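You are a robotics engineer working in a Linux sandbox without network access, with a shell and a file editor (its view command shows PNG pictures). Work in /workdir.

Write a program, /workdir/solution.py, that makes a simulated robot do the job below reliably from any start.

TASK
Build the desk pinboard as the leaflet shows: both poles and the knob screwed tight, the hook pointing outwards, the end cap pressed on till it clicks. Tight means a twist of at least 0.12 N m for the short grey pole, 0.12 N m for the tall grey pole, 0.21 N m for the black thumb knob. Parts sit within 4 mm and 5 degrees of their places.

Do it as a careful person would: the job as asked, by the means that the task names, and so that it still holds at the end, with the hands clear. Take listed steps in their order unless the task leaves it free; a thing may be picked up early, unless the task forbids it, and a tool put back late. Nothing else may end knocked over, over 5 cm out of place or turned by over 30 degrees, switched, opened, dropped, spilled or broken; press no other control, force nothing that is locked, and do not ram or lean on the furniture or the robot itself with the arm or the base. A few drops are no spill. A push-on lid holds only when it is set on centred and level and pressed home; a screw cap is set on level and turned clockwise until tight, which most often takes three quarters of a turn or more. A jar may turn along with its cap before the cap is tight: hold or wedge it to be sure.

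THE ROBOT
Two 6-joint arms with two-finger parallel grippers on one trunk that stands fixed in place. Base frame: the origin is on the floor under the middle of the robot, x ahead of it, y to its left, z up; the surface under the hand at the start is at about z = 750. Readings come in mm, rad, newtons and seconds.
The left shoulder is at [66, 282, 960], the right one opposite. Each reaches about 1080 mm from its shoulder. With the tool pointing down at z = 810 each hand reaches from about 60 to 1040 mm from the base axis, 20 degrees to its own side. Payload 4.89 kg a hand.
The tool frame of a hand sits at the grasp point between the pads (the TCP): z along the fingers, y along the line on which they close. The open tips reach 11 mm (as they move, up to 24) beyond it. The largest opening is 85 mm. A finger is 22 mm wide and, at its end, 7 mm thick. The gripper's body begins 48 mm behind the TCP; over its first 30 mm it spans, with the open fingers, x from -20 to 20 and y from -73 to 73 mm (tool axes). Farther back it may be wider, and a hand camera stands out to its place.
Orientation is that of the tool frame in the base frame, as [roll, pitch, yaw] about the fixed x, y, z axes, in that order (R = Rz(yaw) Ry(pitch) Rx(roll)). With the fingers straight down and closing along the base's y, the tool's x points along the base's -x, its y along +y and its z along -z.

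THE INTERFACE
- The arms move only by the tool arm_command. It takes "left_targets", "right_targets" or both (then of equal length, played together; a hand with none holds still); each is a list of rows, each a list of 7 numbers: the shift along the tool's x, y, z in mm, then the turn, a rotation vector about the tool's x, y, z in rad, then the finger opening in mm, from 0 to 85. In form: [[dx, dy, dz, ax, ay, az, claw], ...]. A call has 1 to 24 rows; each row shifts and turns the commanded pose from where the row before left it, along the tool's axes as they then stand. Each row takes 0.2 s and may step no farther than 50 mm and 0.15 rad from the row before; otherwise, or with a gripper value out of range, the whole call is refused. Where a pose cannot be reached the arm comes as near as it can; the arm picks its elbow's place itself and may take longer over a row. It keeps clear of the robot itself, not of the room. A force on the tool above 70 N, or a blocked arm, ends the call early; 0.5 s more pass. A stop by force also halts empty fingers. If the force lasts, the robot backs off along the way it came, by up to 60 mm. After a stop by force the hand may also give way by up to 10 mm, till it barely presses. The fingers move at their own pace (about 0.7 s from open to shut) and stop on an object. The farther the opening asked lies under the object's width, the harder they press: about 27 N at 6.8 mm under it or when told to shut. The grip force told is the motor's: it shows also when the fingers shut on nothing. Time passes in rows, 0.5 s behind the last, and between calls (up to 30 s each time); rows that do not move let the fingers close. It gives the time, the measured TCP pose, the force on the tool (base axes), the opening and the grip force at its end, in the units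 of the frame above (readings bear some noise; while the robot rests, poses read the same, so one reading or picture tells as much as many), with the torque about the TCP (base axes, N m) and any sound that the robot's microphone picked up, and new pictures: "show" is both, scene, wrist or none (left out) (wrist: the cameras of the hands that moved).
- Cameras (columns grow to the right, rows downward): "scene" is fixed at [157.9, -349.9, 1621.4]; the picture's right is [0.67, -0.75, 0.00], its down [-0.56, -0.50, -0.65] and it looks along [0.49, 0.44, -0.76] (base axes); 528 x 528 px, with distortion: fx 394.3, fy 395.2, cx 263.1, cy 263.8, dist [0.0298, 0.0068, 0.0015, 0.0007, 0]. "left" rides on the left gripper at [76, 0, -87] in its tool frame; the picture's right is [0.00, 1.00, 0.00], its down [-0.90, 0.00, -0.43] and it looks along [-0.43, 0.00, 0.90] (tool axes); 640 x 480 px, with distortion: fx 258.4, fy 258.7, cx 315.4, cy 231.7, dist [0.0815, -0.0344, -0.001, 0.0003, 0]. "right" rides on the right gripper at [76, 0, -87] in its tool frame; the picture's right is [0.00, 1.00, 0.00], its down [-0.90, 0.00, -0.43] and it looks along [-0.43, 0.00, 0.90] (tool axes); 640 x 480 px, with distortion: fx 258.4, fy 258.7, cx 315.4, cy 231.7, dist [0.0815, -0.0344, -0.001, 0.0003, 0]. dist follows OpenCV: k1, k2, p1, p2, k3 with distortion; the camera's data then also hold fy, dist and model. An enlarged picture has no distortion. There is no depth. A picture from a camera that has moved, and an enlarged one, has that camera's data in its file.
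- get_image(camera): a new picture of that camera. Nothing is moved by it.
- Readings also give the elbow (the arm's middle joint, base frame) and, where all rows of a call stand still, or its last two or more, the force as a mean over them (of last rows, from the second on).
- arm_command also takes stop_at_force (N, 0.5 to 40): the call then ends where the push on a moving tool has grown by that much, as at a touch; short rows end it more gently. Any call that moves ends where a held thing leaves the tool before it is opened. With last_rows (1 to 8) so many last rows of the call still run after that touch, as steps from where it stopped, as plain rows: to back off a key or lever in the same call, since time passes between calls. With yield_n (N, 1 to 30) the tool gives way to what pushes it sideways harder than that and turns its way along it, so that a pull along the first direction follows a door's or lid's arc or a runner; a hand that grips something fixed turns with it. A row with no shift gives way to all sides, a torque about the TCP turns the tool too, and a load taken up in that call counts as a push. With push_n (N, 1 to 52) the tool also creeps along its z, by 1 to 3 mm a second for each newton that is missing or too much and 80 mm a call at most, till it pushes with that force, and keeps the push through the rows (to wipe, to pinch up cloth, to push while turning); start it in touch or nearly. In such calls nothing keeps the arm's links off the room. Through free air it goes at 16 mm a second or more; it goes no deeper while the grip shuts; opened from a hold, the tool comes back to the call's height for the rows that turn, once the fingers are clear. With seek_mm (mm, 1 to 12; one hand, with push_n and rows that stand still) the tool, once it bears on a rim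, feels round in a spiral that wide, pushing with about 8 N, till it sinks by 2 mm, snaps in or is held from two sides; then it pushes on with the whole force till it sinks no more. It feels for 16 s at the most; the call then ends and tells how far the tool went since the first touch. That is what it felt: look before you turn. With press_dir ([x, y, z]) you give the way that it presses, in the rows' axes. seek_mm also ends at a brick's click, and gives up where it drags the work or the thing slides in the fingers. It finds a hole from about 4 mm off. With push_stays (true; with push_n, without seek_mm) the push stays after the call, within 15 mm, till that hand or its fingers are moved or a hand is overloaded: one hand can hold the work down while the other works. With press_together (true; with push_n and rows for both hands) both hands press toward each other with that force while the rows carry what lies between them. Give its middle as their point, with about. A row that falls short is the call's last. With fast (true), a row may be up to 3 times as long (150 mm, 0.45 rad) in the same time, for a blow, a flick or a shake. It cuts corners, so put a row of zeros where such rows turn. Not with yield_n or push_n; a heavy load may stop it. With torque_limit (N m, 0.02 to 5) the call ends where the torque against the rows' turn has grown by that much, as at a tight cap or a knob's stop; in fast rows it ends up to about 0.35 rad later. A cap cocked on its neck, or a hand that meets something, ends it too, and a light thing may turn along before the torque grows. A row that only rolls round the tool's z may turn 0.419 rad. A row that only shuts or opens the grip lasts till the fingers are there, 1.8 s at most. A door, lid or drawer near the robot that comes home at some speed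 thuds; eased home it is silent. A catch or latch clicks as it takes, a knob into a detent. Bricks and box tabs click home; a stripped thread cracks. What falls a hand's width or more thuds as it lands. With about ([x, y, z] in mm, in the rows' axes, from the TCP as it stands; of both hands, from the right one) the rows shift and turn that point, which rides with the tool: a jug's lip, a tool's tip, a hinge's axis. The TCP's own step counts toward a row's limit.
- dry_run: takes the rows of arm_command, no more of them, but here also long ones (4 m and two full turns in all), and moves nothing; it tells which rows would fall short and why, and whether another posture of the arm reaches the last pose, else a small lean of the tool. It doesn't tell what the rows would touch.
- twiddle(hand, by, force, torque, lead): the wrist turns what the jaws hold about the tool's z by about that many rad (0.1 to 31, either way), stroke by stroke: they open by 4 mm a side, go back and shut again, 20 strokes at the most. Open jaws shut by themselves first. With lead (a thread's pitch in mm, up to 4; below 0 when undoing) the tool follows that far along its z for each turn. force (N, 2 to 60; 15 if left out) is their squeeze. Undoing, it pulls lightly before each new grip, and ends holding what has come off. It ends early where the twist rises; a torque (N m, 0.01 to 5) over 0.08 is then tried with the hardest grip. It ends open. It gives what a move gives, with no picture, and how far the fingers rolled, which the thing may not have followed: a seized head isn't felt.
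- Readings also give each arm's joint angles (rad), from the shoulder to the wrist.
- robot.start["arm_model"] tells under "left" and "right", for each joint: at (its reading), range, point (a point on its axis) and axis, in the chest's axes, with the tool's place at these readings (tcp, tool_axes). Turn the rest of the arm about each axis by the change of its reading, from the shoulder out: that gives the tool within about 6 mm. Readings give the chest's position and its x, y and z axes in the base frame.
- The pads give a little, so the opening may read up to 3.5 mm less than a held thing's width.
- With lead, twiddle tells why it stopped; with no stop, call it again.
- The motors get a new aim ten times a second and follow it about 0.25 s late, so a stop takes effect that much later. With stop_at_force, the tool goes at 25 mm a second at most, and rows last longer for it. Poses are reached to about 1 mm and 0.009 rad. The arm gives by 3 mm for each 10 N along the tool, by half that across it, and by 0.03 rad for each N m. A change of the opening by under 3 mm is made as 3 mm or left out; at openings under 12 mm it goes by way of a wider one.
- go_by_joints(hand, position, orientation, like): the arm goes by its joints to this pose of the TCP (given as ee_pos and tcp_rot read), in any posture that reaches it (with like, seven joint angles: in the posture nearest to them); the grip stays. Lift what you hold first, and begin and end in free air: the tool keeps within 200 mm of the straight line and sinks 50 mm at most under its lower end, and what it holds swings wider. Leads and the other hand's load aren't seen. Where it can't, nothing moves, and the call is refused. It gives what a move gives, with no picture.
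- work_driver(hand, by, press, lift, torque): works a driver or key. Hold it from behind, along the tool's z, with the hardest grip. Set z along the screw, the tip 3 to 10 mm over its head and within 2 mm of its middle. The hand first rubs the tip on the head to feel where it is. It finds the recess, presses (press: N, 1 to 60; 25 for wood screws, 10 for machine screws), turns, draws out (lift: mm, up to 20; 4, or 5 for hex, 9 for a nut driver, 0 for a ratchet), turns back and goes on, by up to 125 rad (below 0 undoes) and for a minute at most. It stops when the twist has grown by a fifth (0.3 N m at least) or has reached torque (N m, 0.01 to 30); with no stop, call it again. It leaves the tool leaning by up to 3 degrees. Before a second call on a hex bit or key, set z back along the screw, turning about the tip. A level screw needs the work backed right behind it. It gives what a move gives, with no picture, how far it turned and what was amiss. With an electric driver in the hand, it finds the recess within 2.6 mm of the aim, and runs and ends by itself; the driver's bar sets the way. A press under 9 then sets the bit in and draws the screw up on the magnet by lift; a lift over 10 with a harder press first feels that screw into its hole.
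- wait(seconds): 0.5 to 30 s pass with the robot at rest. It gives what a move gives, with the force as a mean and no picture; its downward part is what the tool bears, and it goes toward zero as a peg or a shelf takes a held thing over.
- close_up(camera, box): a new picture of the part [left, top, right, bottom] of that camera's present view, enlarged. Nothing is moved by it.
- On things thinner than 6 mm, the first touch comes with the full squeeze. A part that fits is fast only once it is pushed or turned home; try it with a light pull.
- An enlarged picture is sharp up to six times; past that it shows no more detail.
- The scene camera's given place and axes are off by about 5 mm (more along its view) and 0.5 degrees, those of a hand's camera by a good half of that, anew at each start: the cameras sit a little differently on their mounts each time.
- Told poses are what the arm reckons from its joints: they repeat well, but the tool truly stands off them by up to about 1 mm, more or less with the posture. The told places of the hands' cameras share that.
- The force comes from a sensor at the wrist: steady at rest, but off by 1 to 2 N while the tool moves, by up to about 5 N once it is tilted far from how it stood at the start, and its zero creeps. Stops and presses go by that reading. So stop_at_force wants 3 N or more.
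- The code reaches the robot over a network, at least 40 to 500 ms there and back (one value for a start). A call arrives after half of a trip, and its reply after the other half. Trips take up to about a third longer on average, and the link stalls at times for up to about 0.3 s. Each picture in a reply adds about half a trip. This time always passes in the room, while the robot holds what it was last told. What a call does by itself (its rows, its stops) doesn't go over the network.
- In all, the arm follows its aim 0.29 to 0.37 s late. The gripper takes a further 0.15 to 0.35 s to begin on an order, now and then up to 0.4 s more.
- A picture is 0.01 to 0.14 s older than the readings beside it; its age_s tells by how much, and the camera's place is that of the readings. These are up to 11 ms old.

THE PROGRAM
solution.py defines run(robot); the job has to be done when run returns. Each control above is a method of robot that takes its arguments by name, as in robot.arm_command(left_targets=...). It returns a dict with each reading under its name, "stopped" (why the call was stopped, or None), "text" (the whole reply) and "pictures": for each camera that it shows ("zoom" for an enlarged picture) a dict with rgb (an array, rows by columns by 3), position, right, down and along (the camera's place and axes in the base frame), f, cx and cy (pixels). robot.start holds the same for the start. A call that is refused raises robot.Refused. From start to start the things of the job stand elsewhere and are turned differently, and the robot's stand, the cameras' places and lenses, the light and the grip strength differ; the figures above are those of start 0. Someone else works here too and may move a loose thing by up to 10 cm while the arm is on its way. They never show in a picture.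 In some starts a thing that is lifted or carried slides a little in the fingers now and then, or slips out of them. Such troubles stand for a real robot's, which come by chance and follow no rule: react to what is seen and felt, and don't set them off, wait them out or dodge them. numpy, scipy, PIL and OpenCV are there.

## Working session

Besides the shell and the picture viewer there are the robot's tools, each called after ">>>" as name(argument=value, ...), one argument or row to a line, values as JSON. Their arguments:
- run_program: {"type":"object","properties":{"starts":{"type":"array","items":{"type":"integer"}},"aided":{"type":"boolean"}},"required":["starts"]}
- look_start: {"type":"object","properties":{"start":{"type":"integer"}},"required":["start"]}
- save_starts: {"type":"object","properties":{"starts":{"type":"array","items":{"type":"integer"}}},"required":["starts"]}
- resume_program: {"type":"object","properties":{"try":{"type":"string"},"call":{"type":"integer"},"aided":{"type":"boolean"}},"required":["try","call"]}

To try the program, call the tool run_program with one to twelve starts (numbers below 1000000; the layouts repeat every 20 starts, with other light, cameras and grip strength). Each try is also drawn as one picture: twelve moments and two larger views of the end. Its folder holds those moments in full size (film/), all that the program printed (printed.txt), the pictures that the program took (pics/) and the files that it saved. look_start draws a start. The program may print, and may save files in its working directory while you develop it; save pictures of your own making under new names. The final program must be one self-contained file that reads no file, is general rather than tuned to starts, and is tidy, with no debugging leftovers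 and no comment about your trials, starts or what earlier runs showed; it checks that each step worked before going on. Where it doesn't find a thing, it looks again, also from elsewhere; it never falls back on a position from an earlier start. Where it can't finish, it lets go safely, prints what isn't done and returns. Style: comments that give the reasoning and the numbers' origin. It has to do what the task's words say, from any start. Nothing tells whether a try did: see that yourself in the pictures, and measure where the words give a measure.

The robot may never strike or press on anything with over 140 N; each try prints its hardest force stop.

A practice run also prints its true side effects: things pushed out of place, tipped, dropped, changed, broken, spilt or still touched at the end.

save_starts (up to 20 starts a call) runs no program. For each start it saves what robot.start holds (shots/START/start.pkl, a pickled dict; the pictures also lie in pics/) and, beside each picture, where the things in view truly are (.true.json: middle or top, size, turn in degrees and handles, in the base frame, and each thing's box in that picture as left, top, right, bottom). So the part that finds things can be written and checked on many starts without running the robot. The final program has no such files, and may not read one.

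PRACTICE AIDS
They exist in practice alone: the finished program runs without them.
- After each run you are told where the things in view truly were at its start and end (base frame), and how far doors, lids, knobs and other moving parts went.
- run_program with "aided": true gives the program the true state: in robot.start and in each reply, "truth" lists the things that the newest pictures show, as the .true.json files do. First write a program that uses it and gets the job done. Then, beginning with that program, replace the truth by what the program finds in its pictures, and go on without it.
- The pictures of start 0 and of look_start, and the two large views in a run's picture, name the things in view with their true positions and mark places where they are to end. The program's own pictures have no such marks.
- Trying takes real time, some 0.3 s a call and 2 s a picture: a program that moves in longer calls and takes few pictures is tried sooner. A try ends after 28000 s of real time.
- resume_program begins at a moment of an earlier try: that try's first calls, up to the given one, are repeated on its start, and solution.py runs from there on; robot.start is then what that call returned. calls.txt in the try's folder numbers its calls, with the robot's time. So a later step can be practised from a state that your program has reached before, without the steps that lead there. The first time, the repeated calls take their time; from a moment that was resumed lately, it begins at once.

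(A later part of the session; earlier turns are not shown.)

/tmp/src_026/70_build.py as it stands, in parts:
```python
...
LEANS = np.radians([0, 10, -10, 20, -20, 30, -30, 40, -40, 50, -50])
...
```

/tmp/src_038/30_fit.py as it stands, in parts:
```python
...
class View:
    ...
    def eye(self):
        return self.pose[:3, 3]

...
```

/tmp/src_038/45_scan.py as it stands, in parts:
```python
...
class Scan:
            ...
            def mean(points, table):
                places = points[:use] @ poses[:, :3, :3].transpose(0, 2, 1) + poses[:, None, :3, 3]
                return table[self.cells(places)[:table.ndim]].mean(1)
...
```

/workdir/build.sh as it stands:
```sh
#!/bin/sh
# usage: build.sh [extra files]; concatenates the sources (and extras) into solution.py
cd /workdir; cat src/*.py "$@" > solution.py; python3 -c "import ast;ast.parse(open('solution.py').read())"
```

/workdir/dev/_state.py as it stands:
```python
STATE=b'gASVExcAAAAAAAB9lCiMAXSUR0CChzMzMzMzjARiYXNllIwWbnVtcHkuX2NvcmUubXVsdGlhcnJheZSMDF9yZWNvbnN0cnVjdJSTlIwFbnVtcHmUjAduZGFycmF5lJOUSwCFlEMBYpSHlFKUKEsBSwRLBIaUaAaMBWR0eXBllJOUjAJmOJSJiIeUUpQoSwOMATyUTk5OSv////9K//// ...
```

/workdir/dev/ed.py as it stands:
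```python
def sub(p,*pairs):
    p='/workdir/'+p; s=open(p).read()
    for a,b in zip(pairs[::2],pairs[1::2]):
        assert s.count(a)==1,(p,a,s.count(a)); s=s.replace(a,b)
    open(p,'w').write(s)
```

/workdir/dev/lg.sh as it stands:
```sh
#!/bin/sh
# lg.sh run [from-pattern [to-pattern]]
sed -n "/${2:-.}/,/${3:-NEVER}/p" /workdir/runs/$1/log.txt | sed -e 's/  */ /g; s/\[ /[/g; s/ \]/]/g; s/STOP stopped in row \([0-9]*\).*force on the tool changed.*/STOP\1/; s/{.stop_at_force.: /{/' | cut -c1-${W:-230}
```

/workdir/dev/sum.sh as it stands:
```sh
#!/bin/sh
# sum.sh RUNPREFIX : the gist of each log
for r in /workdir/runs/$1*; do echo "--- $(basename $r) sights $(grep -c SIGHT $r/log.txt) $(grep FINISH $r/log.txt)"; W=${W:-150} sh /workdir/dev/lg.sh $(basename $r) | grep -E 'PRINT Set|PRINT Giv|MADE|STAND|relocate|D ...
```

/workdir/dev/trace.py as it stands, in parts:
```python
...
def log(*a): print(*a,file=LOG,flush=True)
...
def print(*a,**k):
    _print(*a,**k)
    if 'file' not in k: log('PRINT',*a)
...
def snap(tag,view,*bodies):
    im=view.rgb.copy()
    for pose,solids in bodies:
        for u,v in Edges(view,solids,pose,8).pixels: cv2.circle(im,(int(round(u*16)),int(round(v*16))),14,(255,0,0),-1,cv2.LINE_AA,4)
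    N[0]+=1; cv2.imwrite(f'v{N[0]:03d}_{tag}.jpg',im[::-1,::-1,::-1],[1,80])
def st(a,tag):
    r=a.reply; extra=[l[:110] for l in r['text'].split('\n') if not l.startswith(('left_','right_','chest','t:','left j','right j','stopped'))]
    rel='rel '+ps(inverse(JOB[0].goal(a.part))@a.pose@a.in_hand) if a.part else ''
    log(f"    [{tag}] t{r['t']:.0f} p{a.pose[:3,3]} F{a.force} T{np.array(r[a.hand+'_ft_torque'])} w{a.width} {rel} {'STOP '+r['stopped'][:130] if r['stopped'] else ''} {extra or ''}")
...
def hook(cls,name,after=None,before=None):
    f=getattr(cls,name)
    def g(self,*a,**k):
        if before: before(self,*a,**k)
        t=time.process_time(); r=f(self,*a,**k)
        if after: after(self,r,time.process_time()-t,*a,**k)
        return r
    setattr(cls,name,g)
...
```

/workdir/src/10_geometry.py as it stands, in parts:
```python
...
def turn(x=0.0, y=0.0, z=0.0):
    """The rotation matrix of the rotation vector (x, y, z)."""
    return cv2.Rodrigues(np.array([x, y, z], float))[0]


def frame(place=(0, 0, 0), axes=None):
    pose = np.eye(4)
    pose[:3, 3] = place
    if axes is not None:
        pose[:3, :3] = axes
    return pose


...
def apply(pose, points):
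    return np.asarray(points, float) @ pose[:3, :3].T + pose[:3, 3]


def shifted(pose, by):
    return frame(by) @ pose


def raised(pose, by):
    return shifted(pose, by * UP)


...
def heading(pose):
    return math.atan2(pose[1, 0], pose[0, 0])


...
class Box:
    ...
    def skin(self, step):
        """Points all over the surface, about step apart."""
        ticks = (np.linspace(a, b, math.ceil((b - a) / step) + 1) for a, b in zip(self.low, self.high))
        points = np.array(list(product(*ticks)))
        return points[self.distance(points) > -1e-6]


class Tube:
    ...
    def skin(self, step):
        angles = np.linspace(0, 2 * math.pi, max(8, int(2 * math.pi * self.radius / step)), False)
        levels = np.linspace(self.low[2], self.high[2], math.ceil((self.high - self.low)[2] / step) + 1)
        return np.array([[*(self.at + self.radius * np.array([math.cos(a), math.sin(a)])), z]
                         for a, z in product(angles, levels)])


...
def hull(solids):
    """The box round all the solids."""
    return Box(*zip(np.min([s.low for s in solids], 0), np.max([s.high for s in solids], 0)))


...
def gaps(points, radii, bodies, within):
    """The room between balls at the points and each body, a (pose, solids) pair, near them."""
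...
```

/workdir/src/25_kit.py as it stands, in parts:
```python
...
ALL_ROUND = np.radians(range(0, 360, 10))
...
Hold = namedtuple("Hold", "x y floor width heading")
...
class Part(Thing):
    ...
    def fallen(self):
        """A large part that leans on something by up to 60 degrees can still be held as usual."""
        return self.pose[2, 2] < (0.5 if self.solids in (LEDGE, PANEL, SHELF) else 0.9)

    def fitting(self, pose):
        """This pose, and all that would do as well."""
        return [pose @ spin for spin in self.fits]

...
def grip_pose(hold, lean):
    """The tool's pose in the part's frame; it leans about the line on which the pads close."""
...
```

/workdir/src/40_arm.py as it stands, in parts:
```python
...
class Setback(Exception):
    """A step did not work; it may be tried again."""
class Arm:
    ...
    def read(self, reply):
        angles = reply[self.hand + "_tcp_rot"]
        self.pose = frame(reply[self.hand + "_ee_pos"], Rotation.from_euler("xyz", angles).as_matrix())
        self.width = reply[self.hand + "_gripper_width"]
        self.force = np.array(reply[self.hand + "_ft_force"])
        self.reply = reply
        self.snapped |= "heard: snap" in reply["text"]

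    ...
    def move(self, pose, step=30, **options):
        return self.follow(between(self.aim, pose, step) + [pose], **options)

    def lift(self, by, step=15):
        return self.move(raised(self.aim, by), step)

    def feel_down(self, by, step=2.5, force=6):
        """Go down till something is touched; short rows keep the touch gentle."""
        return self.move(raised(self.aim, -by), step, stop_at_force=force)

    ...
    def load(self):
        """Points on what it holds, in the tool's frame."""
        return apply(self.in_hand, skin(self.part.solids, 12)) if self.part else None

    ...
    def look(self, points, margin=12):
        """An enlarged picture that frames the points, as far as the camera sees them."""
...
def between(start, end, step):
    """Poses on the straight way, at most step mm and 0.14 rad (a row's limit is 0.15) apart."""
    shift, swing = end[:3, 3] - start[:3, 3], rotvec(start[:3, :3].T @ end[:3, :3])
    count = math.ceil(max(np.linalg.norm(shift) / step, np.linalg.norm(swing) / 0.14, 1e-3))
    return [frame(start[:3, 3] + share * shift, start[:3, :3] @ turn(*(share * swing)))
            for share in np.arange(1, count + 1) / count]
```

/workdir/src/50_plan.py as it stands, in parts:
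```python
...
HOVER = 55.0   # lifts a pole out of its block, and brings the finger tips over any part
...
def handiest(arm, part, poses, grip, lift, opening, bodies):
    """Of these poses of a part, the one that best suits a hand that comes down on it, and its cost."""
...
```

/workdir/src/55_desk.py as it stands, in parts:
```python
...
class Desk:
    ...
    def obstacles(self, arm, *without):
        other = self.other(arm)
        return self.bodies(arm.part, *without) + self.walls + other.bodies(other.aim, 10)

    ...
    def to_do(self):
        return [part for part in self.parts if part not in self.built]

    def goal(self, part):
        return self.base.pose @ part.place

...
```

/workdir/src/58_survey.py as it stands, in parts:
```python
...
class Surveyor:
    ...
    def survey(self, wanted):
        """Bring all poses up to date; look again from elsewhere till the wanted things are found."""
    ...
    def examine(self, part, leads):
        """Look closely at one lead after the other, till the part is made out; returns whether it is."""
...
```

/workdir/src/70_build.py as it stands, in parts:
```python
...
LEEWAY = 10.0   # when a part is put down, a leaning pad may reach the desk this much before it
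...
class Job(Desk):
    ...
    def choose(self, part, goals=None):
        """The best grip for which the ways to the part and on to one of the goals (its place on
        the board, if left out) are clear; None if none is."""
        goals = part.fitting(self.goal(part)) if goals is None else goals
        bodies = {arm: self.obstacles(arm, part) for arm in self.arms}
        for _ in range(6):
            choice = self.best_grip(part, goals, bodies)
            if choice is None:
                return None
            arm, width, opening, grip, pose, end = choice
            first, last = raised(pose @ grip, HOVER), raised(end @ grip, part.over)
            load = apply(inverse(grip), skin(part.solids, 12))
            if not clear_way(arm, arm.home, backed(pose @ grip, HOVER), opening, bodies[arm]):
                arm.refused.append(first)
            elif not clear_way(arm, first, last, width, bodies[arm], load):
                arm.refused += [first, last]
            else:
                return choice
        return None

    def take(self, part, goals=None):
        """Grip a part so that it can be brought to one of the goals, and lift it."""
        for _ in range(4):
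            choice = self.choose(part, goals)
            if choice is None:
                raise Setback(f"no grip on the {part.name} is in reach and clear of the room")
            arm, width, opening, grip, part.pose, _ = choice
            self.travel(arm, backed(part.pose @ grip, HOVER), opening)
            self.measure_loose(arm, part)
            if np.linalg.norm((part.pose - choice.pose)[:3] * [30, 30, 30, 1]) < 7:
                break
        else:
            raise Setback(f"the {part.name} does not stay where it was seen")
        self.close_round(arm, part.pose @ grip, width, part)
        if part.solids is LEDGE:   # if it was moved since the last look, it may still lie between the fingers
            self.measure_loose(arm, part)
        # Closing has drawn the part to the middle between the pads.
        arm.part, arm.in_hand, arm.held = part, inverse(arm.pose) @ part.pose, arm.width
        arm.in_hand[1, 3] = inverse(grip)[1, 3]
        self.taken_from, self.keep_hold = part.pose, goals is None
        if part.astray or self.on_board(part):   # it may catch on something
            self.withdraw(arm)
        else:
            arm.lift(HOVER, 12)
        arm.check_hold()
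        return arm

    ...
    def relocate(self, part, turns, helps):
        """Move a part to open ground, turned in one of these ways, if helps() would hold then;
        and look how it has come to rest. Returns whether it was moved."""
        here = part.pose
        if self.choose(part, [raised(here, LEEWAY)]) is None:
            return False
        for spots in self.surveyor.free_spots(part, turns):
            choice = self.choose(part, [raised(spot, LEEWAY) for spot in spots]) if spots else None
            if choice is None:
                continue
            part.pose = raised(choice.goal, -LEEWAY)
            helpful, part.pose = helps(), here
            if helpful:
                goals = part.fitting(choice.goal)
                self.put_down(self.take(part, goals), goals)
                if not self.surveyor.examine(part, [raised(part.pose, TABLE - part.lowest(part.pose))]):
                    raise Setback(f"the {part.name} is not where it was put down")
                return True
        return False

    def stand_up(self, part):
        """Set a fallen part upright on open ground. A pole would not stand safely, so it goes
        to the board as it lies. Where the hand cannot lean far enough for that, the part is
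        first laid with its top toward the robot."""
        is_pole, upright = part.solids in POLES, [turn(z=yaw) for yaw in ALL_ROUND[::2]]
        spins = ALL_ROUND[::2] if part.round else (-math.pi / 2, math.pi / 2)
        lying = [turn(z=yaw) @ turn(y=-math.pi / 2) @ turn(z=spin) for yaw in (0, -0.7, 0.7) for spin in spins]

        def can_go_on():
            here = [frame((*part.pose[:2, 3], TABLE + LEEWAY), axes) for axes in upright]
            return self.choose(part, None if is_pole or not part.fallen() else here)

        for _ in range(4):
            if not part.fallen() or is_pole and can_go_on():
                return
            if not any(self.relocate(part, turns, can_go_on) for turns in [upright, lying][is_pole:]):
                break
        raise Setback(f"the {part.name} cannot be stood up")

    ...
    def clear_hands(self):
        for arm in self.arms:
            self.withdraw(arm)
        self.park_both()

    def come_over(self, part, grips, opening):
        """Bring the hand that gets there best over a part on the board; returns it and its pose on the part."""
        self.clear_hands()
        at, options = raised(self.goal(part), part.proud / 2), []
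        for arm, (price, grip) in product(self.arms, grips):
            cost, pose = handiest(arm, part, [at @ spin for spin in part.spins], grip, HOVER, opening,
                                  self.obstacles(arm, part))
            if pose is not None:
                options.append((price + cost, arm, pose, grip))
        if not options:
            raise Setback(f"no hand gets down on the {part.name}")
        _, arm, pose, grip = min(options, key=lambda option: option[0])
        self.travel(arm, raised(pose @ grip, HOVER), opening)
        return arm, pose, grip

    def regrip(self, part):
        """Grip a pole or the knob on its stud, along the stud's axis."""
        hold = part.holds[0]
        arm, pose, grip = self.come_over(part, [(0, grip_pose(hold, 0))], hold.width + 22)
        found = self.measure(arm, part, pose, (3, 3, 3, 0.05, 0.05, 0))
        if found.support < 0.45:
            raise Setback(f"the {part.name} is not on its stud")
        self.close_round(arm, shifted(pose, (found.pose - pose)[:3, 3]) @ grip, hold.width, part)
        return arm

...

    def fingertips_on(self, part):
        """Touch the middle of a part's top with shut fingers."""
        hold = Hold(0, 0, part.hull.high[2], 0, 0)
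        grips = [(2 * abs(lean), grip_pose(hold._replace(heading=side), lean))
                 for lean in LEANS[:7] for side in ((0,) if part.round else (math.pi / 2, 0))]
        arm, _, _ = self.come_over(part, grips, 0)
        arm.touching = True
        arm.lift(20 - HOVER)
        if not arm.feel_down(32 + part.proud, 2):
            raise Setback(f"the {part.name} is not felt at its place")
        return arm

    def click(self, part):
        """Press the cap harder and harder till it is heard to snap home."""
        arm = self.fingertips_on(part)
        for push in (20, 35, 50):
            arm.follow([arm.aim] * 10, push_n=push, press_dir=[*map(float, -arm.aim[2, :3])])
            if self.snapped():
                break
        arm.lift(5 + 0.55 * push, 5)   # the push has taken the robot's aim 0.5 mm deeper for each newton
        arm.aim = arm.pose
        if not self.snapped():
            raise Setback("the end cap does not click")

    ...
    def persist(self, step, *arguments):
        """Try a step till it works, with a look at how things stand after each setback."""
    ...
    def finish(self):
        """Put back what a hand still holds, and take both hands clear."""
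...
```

```bash
cd /workdir && pkill -f mc.py; PYTHONPATH=dev python - <<'E'
from ed import sub
sub('src/70_build.py',
'''    def come_over(self, part, grips, opening):
        """Bring the hand that gets there best over a part on the board; returns it and its pose on the part."""
        self.clear_hands()
        at, options = raised(self.goal(part), part.proud / 2), []
        for arm, (price, grip) in product(self.arms, grips):
            cost, pose = handiest(arm, part, [at @ spin for spin in part.spins], grip, HOVER, opening,
                                  self.obstacles(arm, part))
''','''    def come_over(self, part, poses, grips, opening):
        """Bring a hand over the part, for the handiest of these poses and grips; returns all three."""
        self.clear_hands()
        options = []
        for arm, (price, grip) in product(self.arms, grips):
            cost, pose = handiest(arm, part, poses, grip, HOVER, opening, self.obstacles(arm, part))
''',
'''        hold = part.holds[0]
        arm, pose, grip = self.come_over(part, [(0, grip_pose(hold, 0))], hold.width + 22)
''','''        hold, poses = part.holds[0], part.fitting(raised(self.goal(part), part.proud / 2))
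        arm, pose, grip = self.come_over(part, poses, [(0, grip_pose(hold, 0))], hold.width + 22)
''',
'''    def fingertips_on(self, part):
        """Touch the middle of a part's top with shut fingers."""
        hold = Hold(0, 0, part.hull.high[2], 0, 0)
        grips = [(2 * abs(lean), grip_pose(hold._replace(heading=side), lean))
                 for lean in LEANS[:7] for side in ((0,) if part.round else (math.pi / 2, 0))]
        arm, _, _ = self.come_over(part, grips, 0)
        arm.touching = True
        arm.lift(20 - HOVER)
        if not arm.feel_down(32 + part.proud, 2):
            raise Setback(f"the {part.name} is not felt at its place")
        return arm
''','''    def fingertips_on(self, part, pose):
        """Touch the middle of the top of a part, which has about this pose, with shut fingers."""
        points = apply(pose, skin(part.solids, 4))
        top = points[points[:, 2] > points[:, 2].max() - 2].mean(0)
        poses = [frame(top, turn(z=heading(pose) + yaw)) for yaw in ALL_ROUND[::3 if part.round else 9]]
        grips = [(2 * abs(lean), grip_pose(Hold(0, 0, 1, 0, 0), lean)) for lean in LEANS]
        arm, _, _ = self.come_over(part, poses, grips, 0)
        arm.touching = True
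        arm.lift(20 - HOVER)
        if not arm.feel_down(32 + part.proud, 2):
            raise Setback(f"the {part.name} is not felt at its place")
        return arm
''',
'''        arm = self.fingertips_on(part)
        for push''','''        arm = self.fingertips_on(part, raised(self.goal(part), part.proud / 2))
        for push''',
'''            self.fingertips_on(part)
''','''            self.fingertips_on(part, self.goal(part))
''',
'''    def stand_up(self, part):''','''    def draw_out(self, part):
        """Draw a part that lies too close to something toward the open, under the fingertips.
        A round one rolls, and would get out from under them if they went farther than 20 mm."""
        points = apply(part.pose, skin(part.solids, 8))
        brink = Box((0, self.top.low[0]), (-3000, 3000), (0, 3000))
        bodies = self.bodies(part) + self.walls[1:] + [(np.eye(4), [brink])]
        way = min((20 * turn(z=yaw)[:, 0] for yaw in ALL_ROUND),
                  key=lambda way: ((100 - gaps(points + way, np.zeros(len(points)), bodies, 100)) ** 4).sum())
        arm = self.fingertips_on(part, part.pose)
        arm.move(shifted(arm.aim, way), 2, stop_at_force=12)
        arm.lift(10, 5)
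        self.clear_hands()
        if not self.surveyor.examine(part, [shifted(part.pose, share * way) for share in (0.6, 1.5)]):
            raise Setback(f"the {part.name} has rolled away")

    def stand_up(self, part):''',
'''        if self.choose(part, [raised(here, LEEWAY)]) is None:
            return False
''','',
'''        for _ in range(4):
            if not part.fallen() or is_pole and can_go_on():
                return
            if not any(self.relocate(part, turns, can_go_on) for turns in [upright, lying][is_pole:]):
                break
''','''        for _ in range(6):
            if not part.fallen() or is_pole and can_go_on():
                return
            if not (self.choose(part, [raised(part.pose, LEEWAY)])
                    and any(self.relocate(part, turns, can_go_on) for turns in [upright, lying][is_pole:])):
                self.draw_out(part)
''')
E
grep -n "def heading" -A6 src/10_geometry.py; grep -n "def skin" -A12 src/10_geometry.py; grep -n "def backed" -A12 src/10_geometry.py; R=$(ls -d runs/038*124*); echo $R; tail -5 $R/calls.txt; W=160 sh dev/lg.sh $(basename $R) "===== end cap" | head -40
```

```text
66:def heading(pose):
67-    return math.atan2(pose[1, 0], pose[0, 0])
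68-
69-
70-def unit(vector):
71-    return vector / np.linalg.norm(vector, axis=-1, keepdims=True)
72-
105:    def skin(self, step):
106-        """Points all over the surface, about step apart."""
107-        ticks = (np.linspace(a, b, math.ceil((b - a) / step) + 1) for a, b in zip(self.low, self.high))
108-        points = np.array(list(product(*ticks)))
109-        return points[self.distance(points) > -1e-6]
110-
111-
112-class Tube:
113-    def __init__(self, radius, zs, colour=None, bore=0.0, at=(0, 0), edges=True):
114-        self.low = np.array([*np.subtract(at, radius), zs[0]], float)
115-        self.high = np.array([*np.add(at, radius), zs[1]], float)
116-        self.radius, self.bore, self.colour, self.edges = radius, bore, colour, edges
117-
--
159:    def skin(self, step):
160-        angles = np.linspace(0, 2 * math.pi, max(8, int(2 * math.pi * self.radius / step)), False)
161-        levels = np.linspace(self.low[2], self.high[2], math.ceil((self.high - self.low)[2] / step) + 1)
162-        return np.array([[*(self.at + self.radius * np.array([math.cos(a), math.sin(a)])), z]
163-                         for a, z in product(angles, levels)])
164-
165-
166-class Balls:
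167-    """A chain of balls, for an arm's links."""
168-
169-    def __init__(self, centres, radii):
170-        self.centres, self.radii = centres, radii
171-        self.low, self.high = (centres - radii[:, None]).min(0), (centres + radii[:, None]).max(0)
--
206:def skin(solids, step):
207-    return np.vstack([solid.skin(step) for solid in solids])
208-
209-
210-def gaps(points, radii, bodies, within):
211-    """The room between balls at the points and each body, a (pose, solids) pair, near them."""
212-    result = [within]
213-    for pose, solids in bodies:
214-        local = apply(inverse(pose), points)
215-        near = hull(solids).distance(local) - radii < within
216-        if near.any():
217-            result.append(min((solid.distance(local[near]) - radii[near]).min() for solid in solids))
218-    return np.minimum(result, within)
51:def backed(tool, by):
52-    """A tool's pose this far out of its grip: straight up if the pads close level, else in their plane."""
53-    slope = tool[2, 1]
54-    return shifted(tool, by * unit(UP - slope * tool[:3, 1] - abs(slope) * tool[:3, 2]))
55-
56-
57-def twist(step):
58-    """The pose that shifts by step[:3] and turns by step[3:]."""
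59-    return frame(step[:3], turn(*step[3:]))
60-
61-
62-def rotvec(axes):
63-    return Rotation.from_matrix(axes).as_rotvec()
runs/038_start124
555 1518.2 s close_up
556 1522.6 s arm_command
557 1522.8 s close_up
558 1526.0 s wait
559 1560.3 s arm_command
===== end cap t1103
 choose end cap: left w24 grip [0. 0. 27.] lean 0 roll 0.02 at [708. -155. 750.] (3.0s)
 fit v163 endcap_loose_part sup 0.86 n191 shift [-0.1 0.6 0.3] r[0. 0. 0.]
 [shut] t1119 p[708.2 -154.9 778.3] F[-0.3 0.1 0.3] T[-0.01 -0.04 0.01] w24.1 
FULLTEXT stopped in row 7 (left hand): the held thing left the tool; the commanded pose is now the measured one
 [left n26 {} miss426.1] t1124 p[709.8 -142.6 965.9] F[-0.6 -0.3 0.] T[0.05 -0.08 0.] w0.0 rel [415.2 -94.1 33.9] r[0.1 -0.2 54.] STOP stopped in row 7 (left ha
PRINT Setback: the end cap has slipped out of its grip
 w [415.16 -94.16 33.47] F[-0.5 0. -0.1] T[0. -0.07 0.]
SURVEY v164 5s missing: ['end cap'] 
 lookouts right [-114. -198. 132.] [-161. 161. 132.] (0.6s)
 fit v173 endcap_make_out_part sup 0.70 n187 shift [-0. 0. 0.] r[-0.5 0.2 0.]
 MADE end cap lead [753. -135. 760.] t0 -> [753. -134. 762.] t98 sup 0.70 ev 57 rival 34 mouth [0.0, -0.27] sunk False (2s)
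EXAMINED end cap True [762.5 -134.5 763.] r[-133.8 6.5 117.] astray True
===== end cap t1180
STAND UP end cap stand174
relocate end cap 18 False 3s
relocate end cap 54 False 35s
PRINT Setback: the end cap cannot be stood up
SURVEY v175 6s missing: ['end cap'] 
 lookouts right [-114. -198. 132.] [-161. 161. 132.] (0.7s)
 fit v184 endcap_make_out_part sup 0.73 n184 shift [0. -0. -0.] r[0.2 0.1 0.]
 MADE end cap lead [752. -135. 762.] t98 -> [753. -134. 762.] t97 sup 0.73 ev 60 rival 37 mouth [0.0, -0.28] sunk False (2s)
EXAMINED end cap True [762.6 -134.5 762.9] r[-133.2 4.2 116.9] astray True
===== end cap t1266
STAND UP end cap stand185
relocate end cap 18 False 4s
relocate end cap 54 False 37s
PRINT Setback: the end cap cannot be stood up
SURVEY v186 7s missing: ['end cap'] 
 lookouts right [-114. -198. 132.] [-161. 161. 132.] (0.8s)
 fit v195 endcap_make_out_part sup 0.71 n187 shift [-0. 0. 0.] r[-0.1 -0. -0.]
 MADE end cap lead [752. -135. 762.] t97 -> [753. -134. 762.] t98 sup 0.71 ev 58 rival 34 mouth [0.0, -0.28] sunk False (3s)
EXAMINED end cap True [762.5 -134.6 762.9] r[-133. 4.7 116.6] astray True
===== end cap t1354
STAND UP end cap stand196
relocate end cap 18 False 4s
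relocate end cap 54 False 38s
PRINT Setback: the end cap cannot be stood up
SURVEY v197 6s missing: ['end cap'] 
 lookouts right [-114. -198. 132.] [-161. 161. 132.] (0.7s)
```

```bash
cd /workdir && cat > dev/res.py <<'E'

# ---- dev: go on from a saved state
class R:
    def __init__(s,robot):
        s.r=robot; s.start=dict(robot.start)
        s.start['arm_model']={'left':{'point':[[66,282,0]]},'right':{'point':[[66,-282,0]]}}
        s.start['pictures']={h:robot.get_image(camera=h)['pictures'][h] for h in('left','right')}
        s.start['chest position']=[0,0,960]
    def __getattr__(s,n): return getattr(s.r,n)
def unser(L):
    out=[]
    for n,d in L:
        o=object.__new__(globals()[n]); o.__dict__.update(d); out.append(o)
    return out
def run(robot):
    import base64; S=pickle.loads(base64.b64decode(STATE))
    job=Job(R(robot)); P={p.name:p for p in job.parts}
    for t,(pose,astray) in zip(job.things,S['things']): t.pose,t.astray=pose,astray
    job.built=[P[n] for n in S['built']]; job.top=unser(S['top'])[0]; job.hues=S['hues']; job.walls=[(p,unser(s)) for p,s in S['walls']]
    job.walls[0][1][0].low[0]=job.top.low[0]-30
    for a,d in zip(job.arms,S['arms']): a.__dict__.update(d); a.part=P.get(d['part'])
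    job.surveyor.calibrated=True
    try:
        job.surveyor.survey([job.base])
        for part in job.to_do()[:NPARTS]: job.persist(job.fit_on,part)
        print('DONE')
    except Setback as e: print('Giving up',e)
    finally: job.finish()
E
cat > dev/mkres.py <<'E'
# mkres.py RUN FILE T NPARTS
import sys,pickle,base64
run,f=sys.argv[1:3]; b=open(f'/workdir/runs/{run}/{f}','rb').read(); t=float(sys.argv[3])
open('/workdir/dev/_state.py','w').write(f'\nNPARTS={sys.argv[4]}\nSTATE={base64.b64encode(b)!r}\n')
C=[l.split() for l in open(f'/workdir/runs/{run}/calls.txt')]
print('call',min((c for c in C if c[-1]=='wait'),key=lambda c:abs(float(c[1])-t)),t)
E
python dev/mkres.py 038_start124 stand174.pkl 1180 1; cat >> dev/trace.py <<'E'
hook(Job,'draw_out',lambda s,r,dt,part:log('DRAWN OUT',part.name,f'{dt:.0f}s'),lambda s,p:log('DRAW OUT',p.name,apply(p.pose,p.middle)))
E
sed -i "s/MADE|STAND/MADE|DRAW|STAND/" dev/sum.sh
./build.sh dev/trace.py dev/res.py dev/_state.py
```

```text
call ['446', '1180.4', 's', 'wait'] 1180.0
```

>>> resume_program(
  try="038_start124",
  call=446,
)

```text
start 124: the program ran to its end; ended at 1225 s after 24 calls; force stops 0; side effects: none; picture: runs/039_start124/film.png
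truly, at the start (base frame, mm): pinboard base middle [766.0, 142.0, 765.0], turned -87.0 degrees; pen ledge middle [623.0, 181.0, 760.0], turned 96.0 degrees; pink felt panel middle [932.0, 429.0, 816.0], turned -96.0 degrees; headset hook middle [668.0, 553.0, 761.0], turned 7.0 degrees; purple spacer middle [636.0, -39.0, 772.0], turned -50.0 degrees; small maple shelf middle [671.0, 423.0, 761.0], turned -81.0 degrees; teal pen cup middle [787.0, 543.0, 781.0], turned 108.0 degrees; short grey pole middle [789.0, -104.0, 828.0], turned -75.0 degrees; tall grey pole middle [806.0, -166.0, 857.0], turned -75.0 degrees; cream end cap middle [708.0, -155.0, 760.0], turned 85.0 degrees; black thumb knob middle [727.0, -274.0, 760.0], turned 68.0 degrees; pole block middle [798.0, -135.0, 768.0], turned -75.0 degrees; board wiper middle [660.0, -385.0, 760.0], turned 4.0 degrees; pinboard leaflet middle [947.0, 42.0, 895.0], turned -94.0 degrees; yellow card pack middle [800.0, -385.0, 760.0], turned -6.0 degrees; brown kit box lid flap middle [740.0, -482.0, 751.0], turned to 0.0 degrees (shut 90.0, open 0.0)
truly, at the end (base frame, mm): pinboard base middle [767.0, 142.0, 765.0], turned -87.0 degrees; pen ledge middle [763.0, 141.0, 774.0], turned -87.0 degrees; pink felt panel middle [790.0, 143.0, 828.0], turned 93.0 degrees; headset hook middle [781.0, 301.0, 898.0], turned -87.0 degrees; purple spacer middle [797.0, 8.0, 910.0], turned -38.0 degrees; small maple shelf middle [671.0, 423.0, 761.0], turned -81.0 degrees; teal pen cup middle [787.0, 543.0, 781.0], turned 108.0 degrees; short grey pole middle [782.0, 278.0, 840.0], turned -43.0 degrees; tall grey pole middle [797.0, 8.0, 869.0], turned -81.0 degrees; cream end cap middle [753.0, -134.0, 762.0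], turned 104.0 degrees; black thumb knob middle [727.0, -274.0, 760.0], turned 68.0 degrees
truly, parts that move: brown kit box lid flap turns from 90 (shut) to 0 (open) degrees: 0 at the start, 0 to 0 on the way, 0 at the end
Giving up the left arm did not get there: it fell short
```

```bash
cd /workdir && sh dev/lg.sh 039_start124 | head -30; cat runs/039_start124/calls.txt | tail -26
```

```text
FULLTEXT it fell short
 [left n7 {} miss36.5] t1197 p[815.1 249.3 1199.3] F[-0.3 0.5 0.] T[-0.05 -0.04 0.01] w85.3 ['left hand out of reach, approached as far as the arm can: row 6 (row 6: joint 3 at its end (1 is at the should']
PRINT Giving up the left arm did not get there: it fell short
FINISH t1197 cpu3
445 1177.3 s close_up
446 1180.4 s wait
447 1180.5 s get_image
448 1180.8 s get_image
449 1187.9 s arm_command
450 1189.5 s arm_command
451 1192.8 s arm_command
452 1193.0 s close_up
453 1194.6 s arm_command
454 1194.8 s close_up
455 1197.0 s arm_command
456 1200.8 s arm_command
457 1202.6 s arm_command
458 1204.4 s arm_command
459 1206.3 s arm_command
460 1208.1 s arm_command
461 1209.7 s arm_command
462 1211.3 s arm_command
463 1212.9 s arm_command
464 1214.5 s arm_command
465 1216.1 s arm_command
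466 1217.7 s arm_command
467 1219.3 s arm_command
468 1220.9 s arm_command
469 1222.5 s arm_command
470 1224.7 s arm_command
```

```bash
cd /workdir && python - <<'E'
import pickle,numpy as np
np.set_printoptions(precision=1,suppress=True)
S=pickle.load(open('runs/038_start124/stand174.pkl','rb')); print(S['top']); [print(a['aim']) for a in S['arms']]
E
grep -h desk runs/038_start124/log.txt; ls runs/039_start124 runs/039_start124/pics | head -40; cat runs/039_start124/log.txt | cut -c1-600
```

```text
[('Box', {'low': array([  548., -1070.,   750.]), 'high': array([1028.,  682.,  750.]), 'colour': None, 'edges': True})]
[[  -0.6    0.8    0.3  401.1]
 [   0.7    0.7   -0.3  369.4]
 [  -0.4    0.    -0.9 1198.8]
 [   0.     0.     0.     1. ]]
[[ -0.4   0.7   0.6 673.1]
 [  0.4   0.7  -0.6 -55.8]
 [ -0.8  -0.   -0.6 900.9]
 [  0.    0.    0.    1. ]]
desk [  548. -1070.   750.] [1028.  682.  750.]
runs/039_start124:
calls.txt
film
film.png
log.txt
pics
printed.txt
solution.py

runs/039_start124/pics:
496_left.json
496_left.png
497_right.json
497_right.png
501_zoom.json
501_zoom.png
503_zoom.json
503_zoom.png
FULLTEXT it fell short
    [left n7 {} miss36.5] t1197 p[ 815.1  249.3 1199.3] F[-0.3  0.5  0. ] T[-0.05 -0.04  0.01] w85.3   ['left hand out of reach, approached as far as the arm can: row 6 (row 6: joint 3 at its end (1 is at the should']
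PRINT Giving up the left arm did not get there: it fell short
FINISH t1197 cpu3
```

```bash
cd /workdir && for i in 501 503; do python -c "
import json;d=json.load(open('runs/039_start124/pics/${i}_zoom.json'));print(d['position'],d['along'])"; done; ls runs/038_start124/pics | head; grep -n "short" runs/038_start124/log.txt | cut -c1-200 | head -5; python - <<'E'
import pickle,glob
for s in (0,4,5,9):
    S=pickle.load(open(f'/workdir/shots/{s}/start.pkl','rb')); print(s,S['chest position'],S['arm_model']['left']['point'][0],S['arm_model']['left']['range'])
E
grep -n "fly_over" -A3 solution.py | head -30; grep -n "stations = " -B4 -A6 solution.py
```

```text
[660.8, 452.3, 1288.0] [0.4294, -0.0022, -0.9031]
[733.2, 426.3, 1285.9] [0.4297, -0.0024, -0.903]
000_left.json
000_left.png
000_right.json
000_right.png
000_scene.json
000_scene.png
006_zoom.json
006_zoom.png
007_zoom.json
007_zoom.png
37:===== short pole t251
38:  choose short pole: left w16 grip [ -2.   0. 141.] lean 10 roll 0.05 at [ 789. -104.  756.] (0.6s)
39:  fit v52 shortpole_loose_part sup 0.77 n317 shift [0.3 0.  0.1] r[-0.   0.2 -0. ]
42:  fit v53 shortpole_rough_board sup 0.82 n2304 shift [ 1.1  0.8 -0.2] r[ 0.1 -0.3 -0.2]
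43:  fit v53 shortpole_exact_board sup 0.89 n1003 shift [ 1.3  0.3 -0.5] r[-0.   0.1 -0.1]
0 [-0.1, 0.0, 960.1] [60.0, 420.0, 0.0] [[-2.96706, 2.96706], [-1.65806, 1.95477], [0.0, 0.0], [0.03491, 2.86234], [-1.15192, 4.76475], [-2.96706, 2.96706], [-3.05433, 3.05433]]
4 [-0.1, -0.0, 960.0] [60.0, 420.0, 0.0] [[-2.96706, 2.96706], [-1.65806, 1.95477], [0.0, 0.0], [0.03491, 2.86234], [-1.15192, 4.76475], [-2.96706, 2.96706], [-3.05433, 3.05433]]
5 [0.1, -0.0, 960.1] [60.0, 420.0, 0.0] [[-2.96706, 2.96706], [-1.65806, 1.95477], [0.0, 0.0], [0.03491, 2.86234], [-1.15192, 4.76475], [-2.96706, 2.96706], [-3.05433, 3.05433]]
9 [-0.0, 0.2, 960.1] [60.0, 420.0, 0.0] [[-2.96706, 2.96706], [-1.65806, 1.95477], [0.0, 0.0], [0.03491, 2.86234], [-1.15192, 4.76475], [-2.96706, 2.96706], [-3.05433, 3.05433]]
1601:    def fly_over(self, arms, flight):
1602-        """Views from these hands, 450 mm over the desk."""
1603-        desk, views = self.desk, []
1604-        back, left = desk.top.high[:2]
--
1624:            views = views[-9:] + self.fly_over([arm for arm in self.desk.arms if not arm.part], flight)
1625-            survey = Survey(self.desk, views, self.desk.things)
1626-            missing = [thing for thing in wanted if thing not in survey.found]
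1627-            if self.desk.base not in missing:
--
1671:        if not any(Survey(desk, self.fly_over([arm], flight), [ledge]).found
1672-                   for flight, arm in product(FLIGHTS, desk.arms)):
1673-            raise Setback("the ledge is not found")
1674-        for arm in desk.arms:
1605-        near, aside, yaw = flight
1606-        desk.park_both()
1607-        for arm in arms:
1608-            first, second = (230, 480) if arm.side > 0 else (730, 980)
1609:            stations = [(near, first), (near - 200, first), (near - 200, second), (near, second)]
1610-            stations += [(near, 1230)] * (arm.side < 0)
1611-            for x, y in [(back - dx, left - dy - aside) for dx, dy in stations]:
1612-                pose = pulled_in(arm, frame((x, y, 1200), turn(z=yaw) @ DOWN))
1613-                if clearance(arm, pose, 85, desk.obstacles(arm), 25.0).min() >= 25:
1614-                    desk.go(arm, pose)
1615-                    strip = Box((desk.top.low[0], back), (y - 300, y + 300), (TABLE, TABLE))
```

```bash
cd /workdir && sed -i 's/\[\[66,282,0\]\]/[[60,420,0]]/; s/\[\[66,-282,0\]\]/[[60,-420,0]]/' dev/res.py && ./build.sh dev/trace.py dev/res.py dev/_state.py
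```

```text
(no output)
```

>>> resume_program(
  try="038_start124",
  call=446,
)

```text
start 124: the program ran to its end; ended at 1606 s after 173 calls; force stops 0; side effects: none; picture: runs/040_start124/film.png
truly, at the start (base frame, mm): pinboard base middle [766.0, 142.0, 765.0], turned -87.0 degrees; pen ledge middle [623.0, 181.0, 760.0], turned 96.0 degrees; pink felt panel middle [932.0, 429.0, 816.0], turned -96.0 degrees; headset hook middle [668.0, 553.0, 761.0], turned 7.0 degrees; purple spacer middle [636.0, -39.0, 772.0], turned -50.0 degrees; small maple shelf middle [671.0, 423.0, 761.0], turned -81.0 degrees; teal pen cup middle [787.0, 543.0, 781.0], turned 108.0 degrees; short grey pole middle [789.0, -104.0, 828.0], turned -75.0 degrees; tall grey pole middle [806.0, -166.0, 857.0], turned -75.0 degrees; cream end cap middle [708.0, -155.0, 760.0], turned 85.0 degrees; black thumb knob middle [727.0, -274.0, 760.0], turned 68.0 degrees; pole block middle [798.0, -135.0, 768.0], turned -75.0 degrees; board wiper middle [660.0, -385.0, 760.0], turned 4.0 degrees; pinboard leaflet middle [947.0, 42.0, 895.0], turned -94.0 degrees; yellow card pack middle [800.0, -385.0, 760.0], turned -6.0 degrees; brown kit box lid flap middle [740.0, -482.0, 751.0], turned to 0.0 degrees (shut 90.0, open 0.0)
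truly, at the end (base frame, mm): pinboard base middle [767.0, 142.0, 765.0], turned -87.0 degrees; pen ledge middle [763.0, 141.0, 774.0], turned -87.0 degrees; pink felt panel middle [790.0, 143.0, 828.0], turned 93.0 degrees; headset hook middle [781.0, 301.0, 898.0], turned -86.0 degrees; purple spacer middle [797.0, 8.0, 910.0], turned -38.0 degrees; small maple shelf middle [671.0, 423.0, 761.0], turned -81.0 degrees; teal pen cup middle [787.0, 543.0, 781.0], turned 108.0 degrees; short grey pole middle [782.0, 278.0, 840.0], turned -43.0 degrees; tall grey pole middle [797.0, 8.0, 869.0], turned -81.0 degrees; cream end cap middle [782.0, 278.0, 914.0], turned -85.0 degrees; black thumb knob middle [727.0, -274.0, 760.0], turned 68.0 degrees
truly, parts that move: brown kit box lid flap turns from 90 (shut) to 0 (open) degrees: 0 at the start, 0 to 0 on the way, 0 at the end
Setback: no hand gets down on the end cap
DONE
```

```bash
cd /workdir && W=200 sh dev/lg.sh 040_start124 | head -70
```

```text
SURVEY v1 6s missing: ['end cap'] 
===== end cap t1222
STAND UP end cap stand009
DRAW OUT end cap [752.88 -133.77 761.71]
 [shut] t1228 p[400.5 -370. 1199.6] F[0.3 0.3 1.4] T[-0.1 0.11 0.03] w0.0 
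FULLTEXT stopped in row 14 (right hand): the force on the tool changed by as much as was asked; the commanded pose now lies on the row's line, as far along as the tool got
 [right n20 {6} miss16.1] t1237 p[745.3 -136.6 797.7] F[-1.1 -0.6 1.7] T[0.03 0.14 0.05] w0.0 STOP14
 [right n15 {} miss3.9] t1247 p[402.2 -369. 1203.1] F[-0.2 0.2 1.] T[-0.06 0.04 0.] w0.0 
 lookouts right [-114. -198. 132.] [-161. 161. 132.] (0.8s)
 [right n12 {} miss3.8] t1253 p[683.4 -235.8 899.7] F[0.4 0.3 2.1] T[-0.2 0.19 0.07] w85.3 
 fit v10 endcap_make_out_part sup 0.71 n184 shift [-0. -0. 0.] r[0.1 -0.2 -0.]
 MADE end cap lead [742. -138. 762.] t98 -> [753. -133. 761.] t98 sup 0.71 ev 57 rival 34 mouth [0.0, -0.3] sunk False (2s)
EXAMINED end cap True [762.4 -133.6 762.8] r[-133.7 4. 116.7] astray True
DRAWN OUT end cap 5s
DRAW OUT end cap [752.78 -133.02 761.47]
PRINT Setback: no hand gets down on the end cap
SURVEY v12 6s missing: ['end cap'] 
 lookouts right [-114. -198. 132.] [-161. 161. 132.] (0.9s)
 fit v21 endcap_make_out_part sup 0.72 n187 shift [-0. 0. 0.] r[0. -0.4 0.]
 MADE end cap lead [752. -134. 761.] t98 -> [753. -133. 762.] t97 sup 0.72 ev 59 rival 40 mouth [0.0, -0.27] sunk False (2s)
EXAMINED end cap True [762.4 -133.4 762.8] r[-134.2 2. 118.] astray True
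===== end cap t1322
STAND UP end cap stand022
relocate end cap 18 False 18s
 choose end cap: right w24 grip [-18. -0. 18.] lean 97 roll 0.25 at [762. -133. 763.] (23.3s)
 fit v23 endcap_loose_part sup 0.77 n163 shift [-0.8 0.2 1.2] r[0. 0. -0.9]
 [shut] t1363 p[742. -132.6 779.9] F[-0.3 -0.2 1.] T[0.02 -0.05 0.01] w23.5 
 [right n29 {6} miss4.0] t1379 p[664.9 -114.1 781.2] F[-0.3 0.1 1.1] T[-0.01 -0.04 0.04] w23.5 rel [385. -120.2 -141.1] r[71.4 67.8 -72.] STOP5
put down [681.8 -114. 771.9] r[-127.3 -0. 127.3]
 lookouts right [-59. -220. 132.] [-198. 114. 132.] (0.8s)
 fit v24 endcap_make_out_part sup 0.64 n205 shift [-0. -0. 0.] r[0.1 -0.1 0.]
 MADE end cap lead [673. -114. 762.] t90 -> [671. -108. 762.] t99 sup 0.64 ev 49 rival 24 mouth [0.0, -0.2] sunk False (2s)
EXAMINED end cap True [680.9 -108.1 763.3] r[136. 1.6 -116.3] astray True
relocate end cap 54 True 67s
 choose end cap: right w24 grip [-19. 0. 27.] lean 49 roll -2.91 at [681. -108. 763.] (1.9s)
 fit v26 endcap_loose_part sup 0.61 n164 shift [0.5 -1.2 1.2] r[0. 0. 0.2]
 [shut] t1439 p[652.2 -111.2 779.3] F[-1.8 -0.6 2.] T[0.09 0.1 0.09] w22.4 
 [right n29 {6} miss3.8] t1457 p[653.9 -116.2 777.4] F[-0.9 -0.3 2.8] T[-0.02 0.2 0.04] w22.4 rel [380.3 -130.1 -153.2] r[0.1 -0.4 106.6] STOP5
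put down [672. -110. 760.] r[0. 0. 20.]
 lookouts right [-59. -220. 132.] [-198. 114. 132.] (0.9s)
 fit v27 endcap_make_out_part sup 0.74 n201 shift [0. 0. -0.] r[-0. -0. 0.]
 MADE end cap lead [672. -110. 760.] t0 -> [673. -109. 759.] t1 sup 0.74 ev 68 rival 45 mouth [0.0, -0.34] sunk False (3s)
EXAMINED end cap True [673. -108.6 750.] r[0. 0. 0.] astray False
relocate end cap 18 True 12s
 choose end cap: left w24 grip [2. 0. 28.] lean 10 roll -0.02 at [673. -109. 750.] (3.9s)
 fit v29 endcap_loose_part sup 0.88 n188 shift [-0.3 -0.3 0.1] r[0. 0. 0.]
 [shut] t1502 p[674. -109.6 778.5] F[-0.7 0.5 1.1] T[-0.09 -0.1 0.03] w24.1 
 lookouts right [-258. -149. 170.] [-0. -228. 132.] (0.5s)
 fit v30 endcap_rough_board sup 0.77 n839 shift [1.6 0.9 -0.5] r[-0.1 0.1 -0.5]
 fit v30 endcap_exact_board sup 0.62 n314 shift [-0. -0. 0.2] r[-0. 0. -0.]
 fit v32 endcap_rough_board sup 0.75 n639 shift [1.4 0.1 0.3] r[-0. -0.1 -0.1]
 fit v32 endcap_exact_board sup 0.69 n344 shift [-0.1 -0.1 0.] r[-0. -0. -0.]
 guesses 0.74/73/z-0 0.75/75/z-0 0.25/-59/z-31
 fit v34 endcap_sight_part sup 0.75 n216 shift [4.3 -1. -13.1] r[-0.1 -1.6 -0.]
 SIGHT end cap [1.4 -1. 33.2] r[1.2 -1.3 90.]
 fit v38 endcap_rough_board sup 0.78 n635 shift [1.3 0.1 0.2] r[-0. -0.1 -0.1]
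 fit v38 endcap_exact_board sup 0.73 n341 shift [-0.1 -0.1 0.] r[-0. -0. -0.]
 fit v40 endcap_rough_board sup 0.79 n841 shift [1.4 0.8 -0.5] r[-0. 0.1 -0.4]
 fit v40 endcap_exact_board sup 0.66 n315 shift [-0.1 -0. 0.2] r[0. 0. 0.]
 guesses 0.74/77/z-0 0.71/73/z-0 0.33/-25/z-17
 fit v42 endcap_sight_part sup 0.74 n227 shift [0.1 0.4 0.1] r[-0.1 1. 0.]
 SIGHT end cap [0.5 -0.9 34.3] r[-0.7 0.8 90.]
 w [0.06 0.48 34.49] F[-0.6 0.3 0.6] T[-0.04 -0.09 0.01]
 w [0.04 0.08 7.69] F[-0.7 0.5 0.8] T[-0.08 -0.11 0.03]
 w [0.05 0.38 5.69] F[-1.1 0.1 0.7] T[-0.01 -0.16 0.02]
 w [0.04 0.18 4.49] F[-0.8 0.2 1.2] T[-0.02 -0.14 0.03]
 [shut] t1568 p[400.7 370.1 1200.1] F[-0.1 -0.5 0.] T[0.04 -0.01 0.05] w0.0 
 [left n20 {6} miss15.2] t1576 p[781.2 277.1 949.1] F[-0.1 -0.1 1.4] T[0.01 -0.01 0.03] w0.0 STOP15
 [left n10 {'push_n': 20, 'press_dir': [-0.0029999955000020256, 0.0015926457495540793, 0.9999942317366217]} miss1.4] t1579 p[781.1 276.7 947.7] F[-3.8 0.8 19.6] T[-0.02 0.07 0.02] w0.0 ['heard: snap']
FULLTEXT it fell short
```

```bash
cd /workdir && PYTHONPATH=dev python - <<'E'
from ed import sub
sub('src/70_build.py',
'''        arm.move(shifted(arm.aim, way), 2, stop_at_force=12)
        arm.lift(10, 5)
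''','''        arm.lift(-2)   # about 5 N
        arm.move(shifted(arm.aim, way), 2, stop_at_force=12)
        arm.lift(10, 5)
''')
E
cat > dev/x.py <<'E'

_mv=Arm.move
def move(s,pose,step=30,**o):
    if sys._getframe(1).f_code.co_name=='draw_out':
        for P in between(s.aim,pose,5): r=_mv(s,P,step,**o); st(s,'drag'); snap('drag',s.look(np.array([s.pose[:3,3]+[a,b,-30] for a in(-50,50) for b in (-50,50)])))
        return r
    return _mv(s,pose,step,**o)
Arm.move=move
_run=run
def run(robot):
    Job.relocate=lambda *a:False
    Job.persist=lambda s,step,*a:step(*a)
    _run(robot)
E
./build.sh dev/trace.py dev/res.py dev/_state.py dev/x.py
```

```text
(no output)
```

>>> resume_program(
  try="038_start124",
  call=446,
)

```text
start 124: the program ran to its end; ended at 1516 s after 153 calls; force stops 0; side effects: none; picture: runs/041_start124/film.png
truly, at the start (base frame, mm): pinboard base middle [766.0, 142.0, 765.0], turned -87.0 degrees; pen ledge middle [623.0, 181.0, 760.0], turned 96.0 degrees; pink felt panel middle [932.0, 429.0, 816.0], turned -96.0 degrees; headset hook middle [668.0, 553.0, 761.0], turned 7.0 degrees; purple spacer middle [636.0, -39.0, 772.0], turned -50.0 degrees; small maple shelf middle [671.0, 423.0, 761.0], turned -81.0 degrees; teal pen cup middle [787.0, 543.0, 781.0], turned 108.0 degrees; short grey pole middle [789.0, -104.0, 828.0], turned -75.0 degrees; tall grey pole middle [806.0, -166.0, 857.0], turned -75.0 degrees; cream end cap middle [708.0, -155.0, 760.0], turned 85.0 degrees; black thumb knob middle [727.0, -274.0, 760.0], turned 68.0 degrees; pole block middle [798.0, -135.0, 768.0], turned -75.0 degrees; board wiper middle [660.0, -385.0, 760.0], turned 4.0 degrees; pinboard leaflet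 middle [947.0, 42.0, 895.0], turned -94.0 degrees; yellow card pack middle [800.0, -385.0, 760.0], turned -6.0 degrees; brown kit box lid flap middle [740.0, -482.0, 751.0], turned to 0.0 degrees (shut 90.0, open 0.0)
truly, at the end (base frame, mm): pinboard base middle [767.0, 142.0, 765.0], turned -87.0 degrees; pen ledge middle [763.0, 141.0, 774.0], turned -87.0 degrees; pink felt panel middle [790.0, 143.0, 828.0], turned 93.0 degrees; headset hook middle [781.0, 301.0, 898.0], turned -87.0 degrees; purple spacer middle [797.0, 8.0, 910.0], turned -38.0 degrees; small maple shelf middle [671.0, 423.0, 761.0], turned -81.0 degrees; teal pen cup middle [787.0, 543.0, 781.0], turned 108.0 degrees; short grey pole middle [782.0, 278.0, 840.0], turned -43.0 degrees; tall grey pole middle [797.0, 8.0, 869.0], turned -81.0 degrees; cream end cap middle [624.0, -199.0, 760.0], turned 168.0 degrees; black thumb knob middle [727.0, -274.0, 760.0], turned 68.0 degrees
truly, parts that move: brown kit box lid flap turns from 90 (shut) to 0 (open) degrees: 0 at the start, 0 to 0 on the way, 0 at the end; brown kit box left lid wing turns from 90 (shut) to 0 (open) degrees: 0 at the start, 0 to 0 on the way, 0 at the end
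Giving up the end cap is not felt at its place
```

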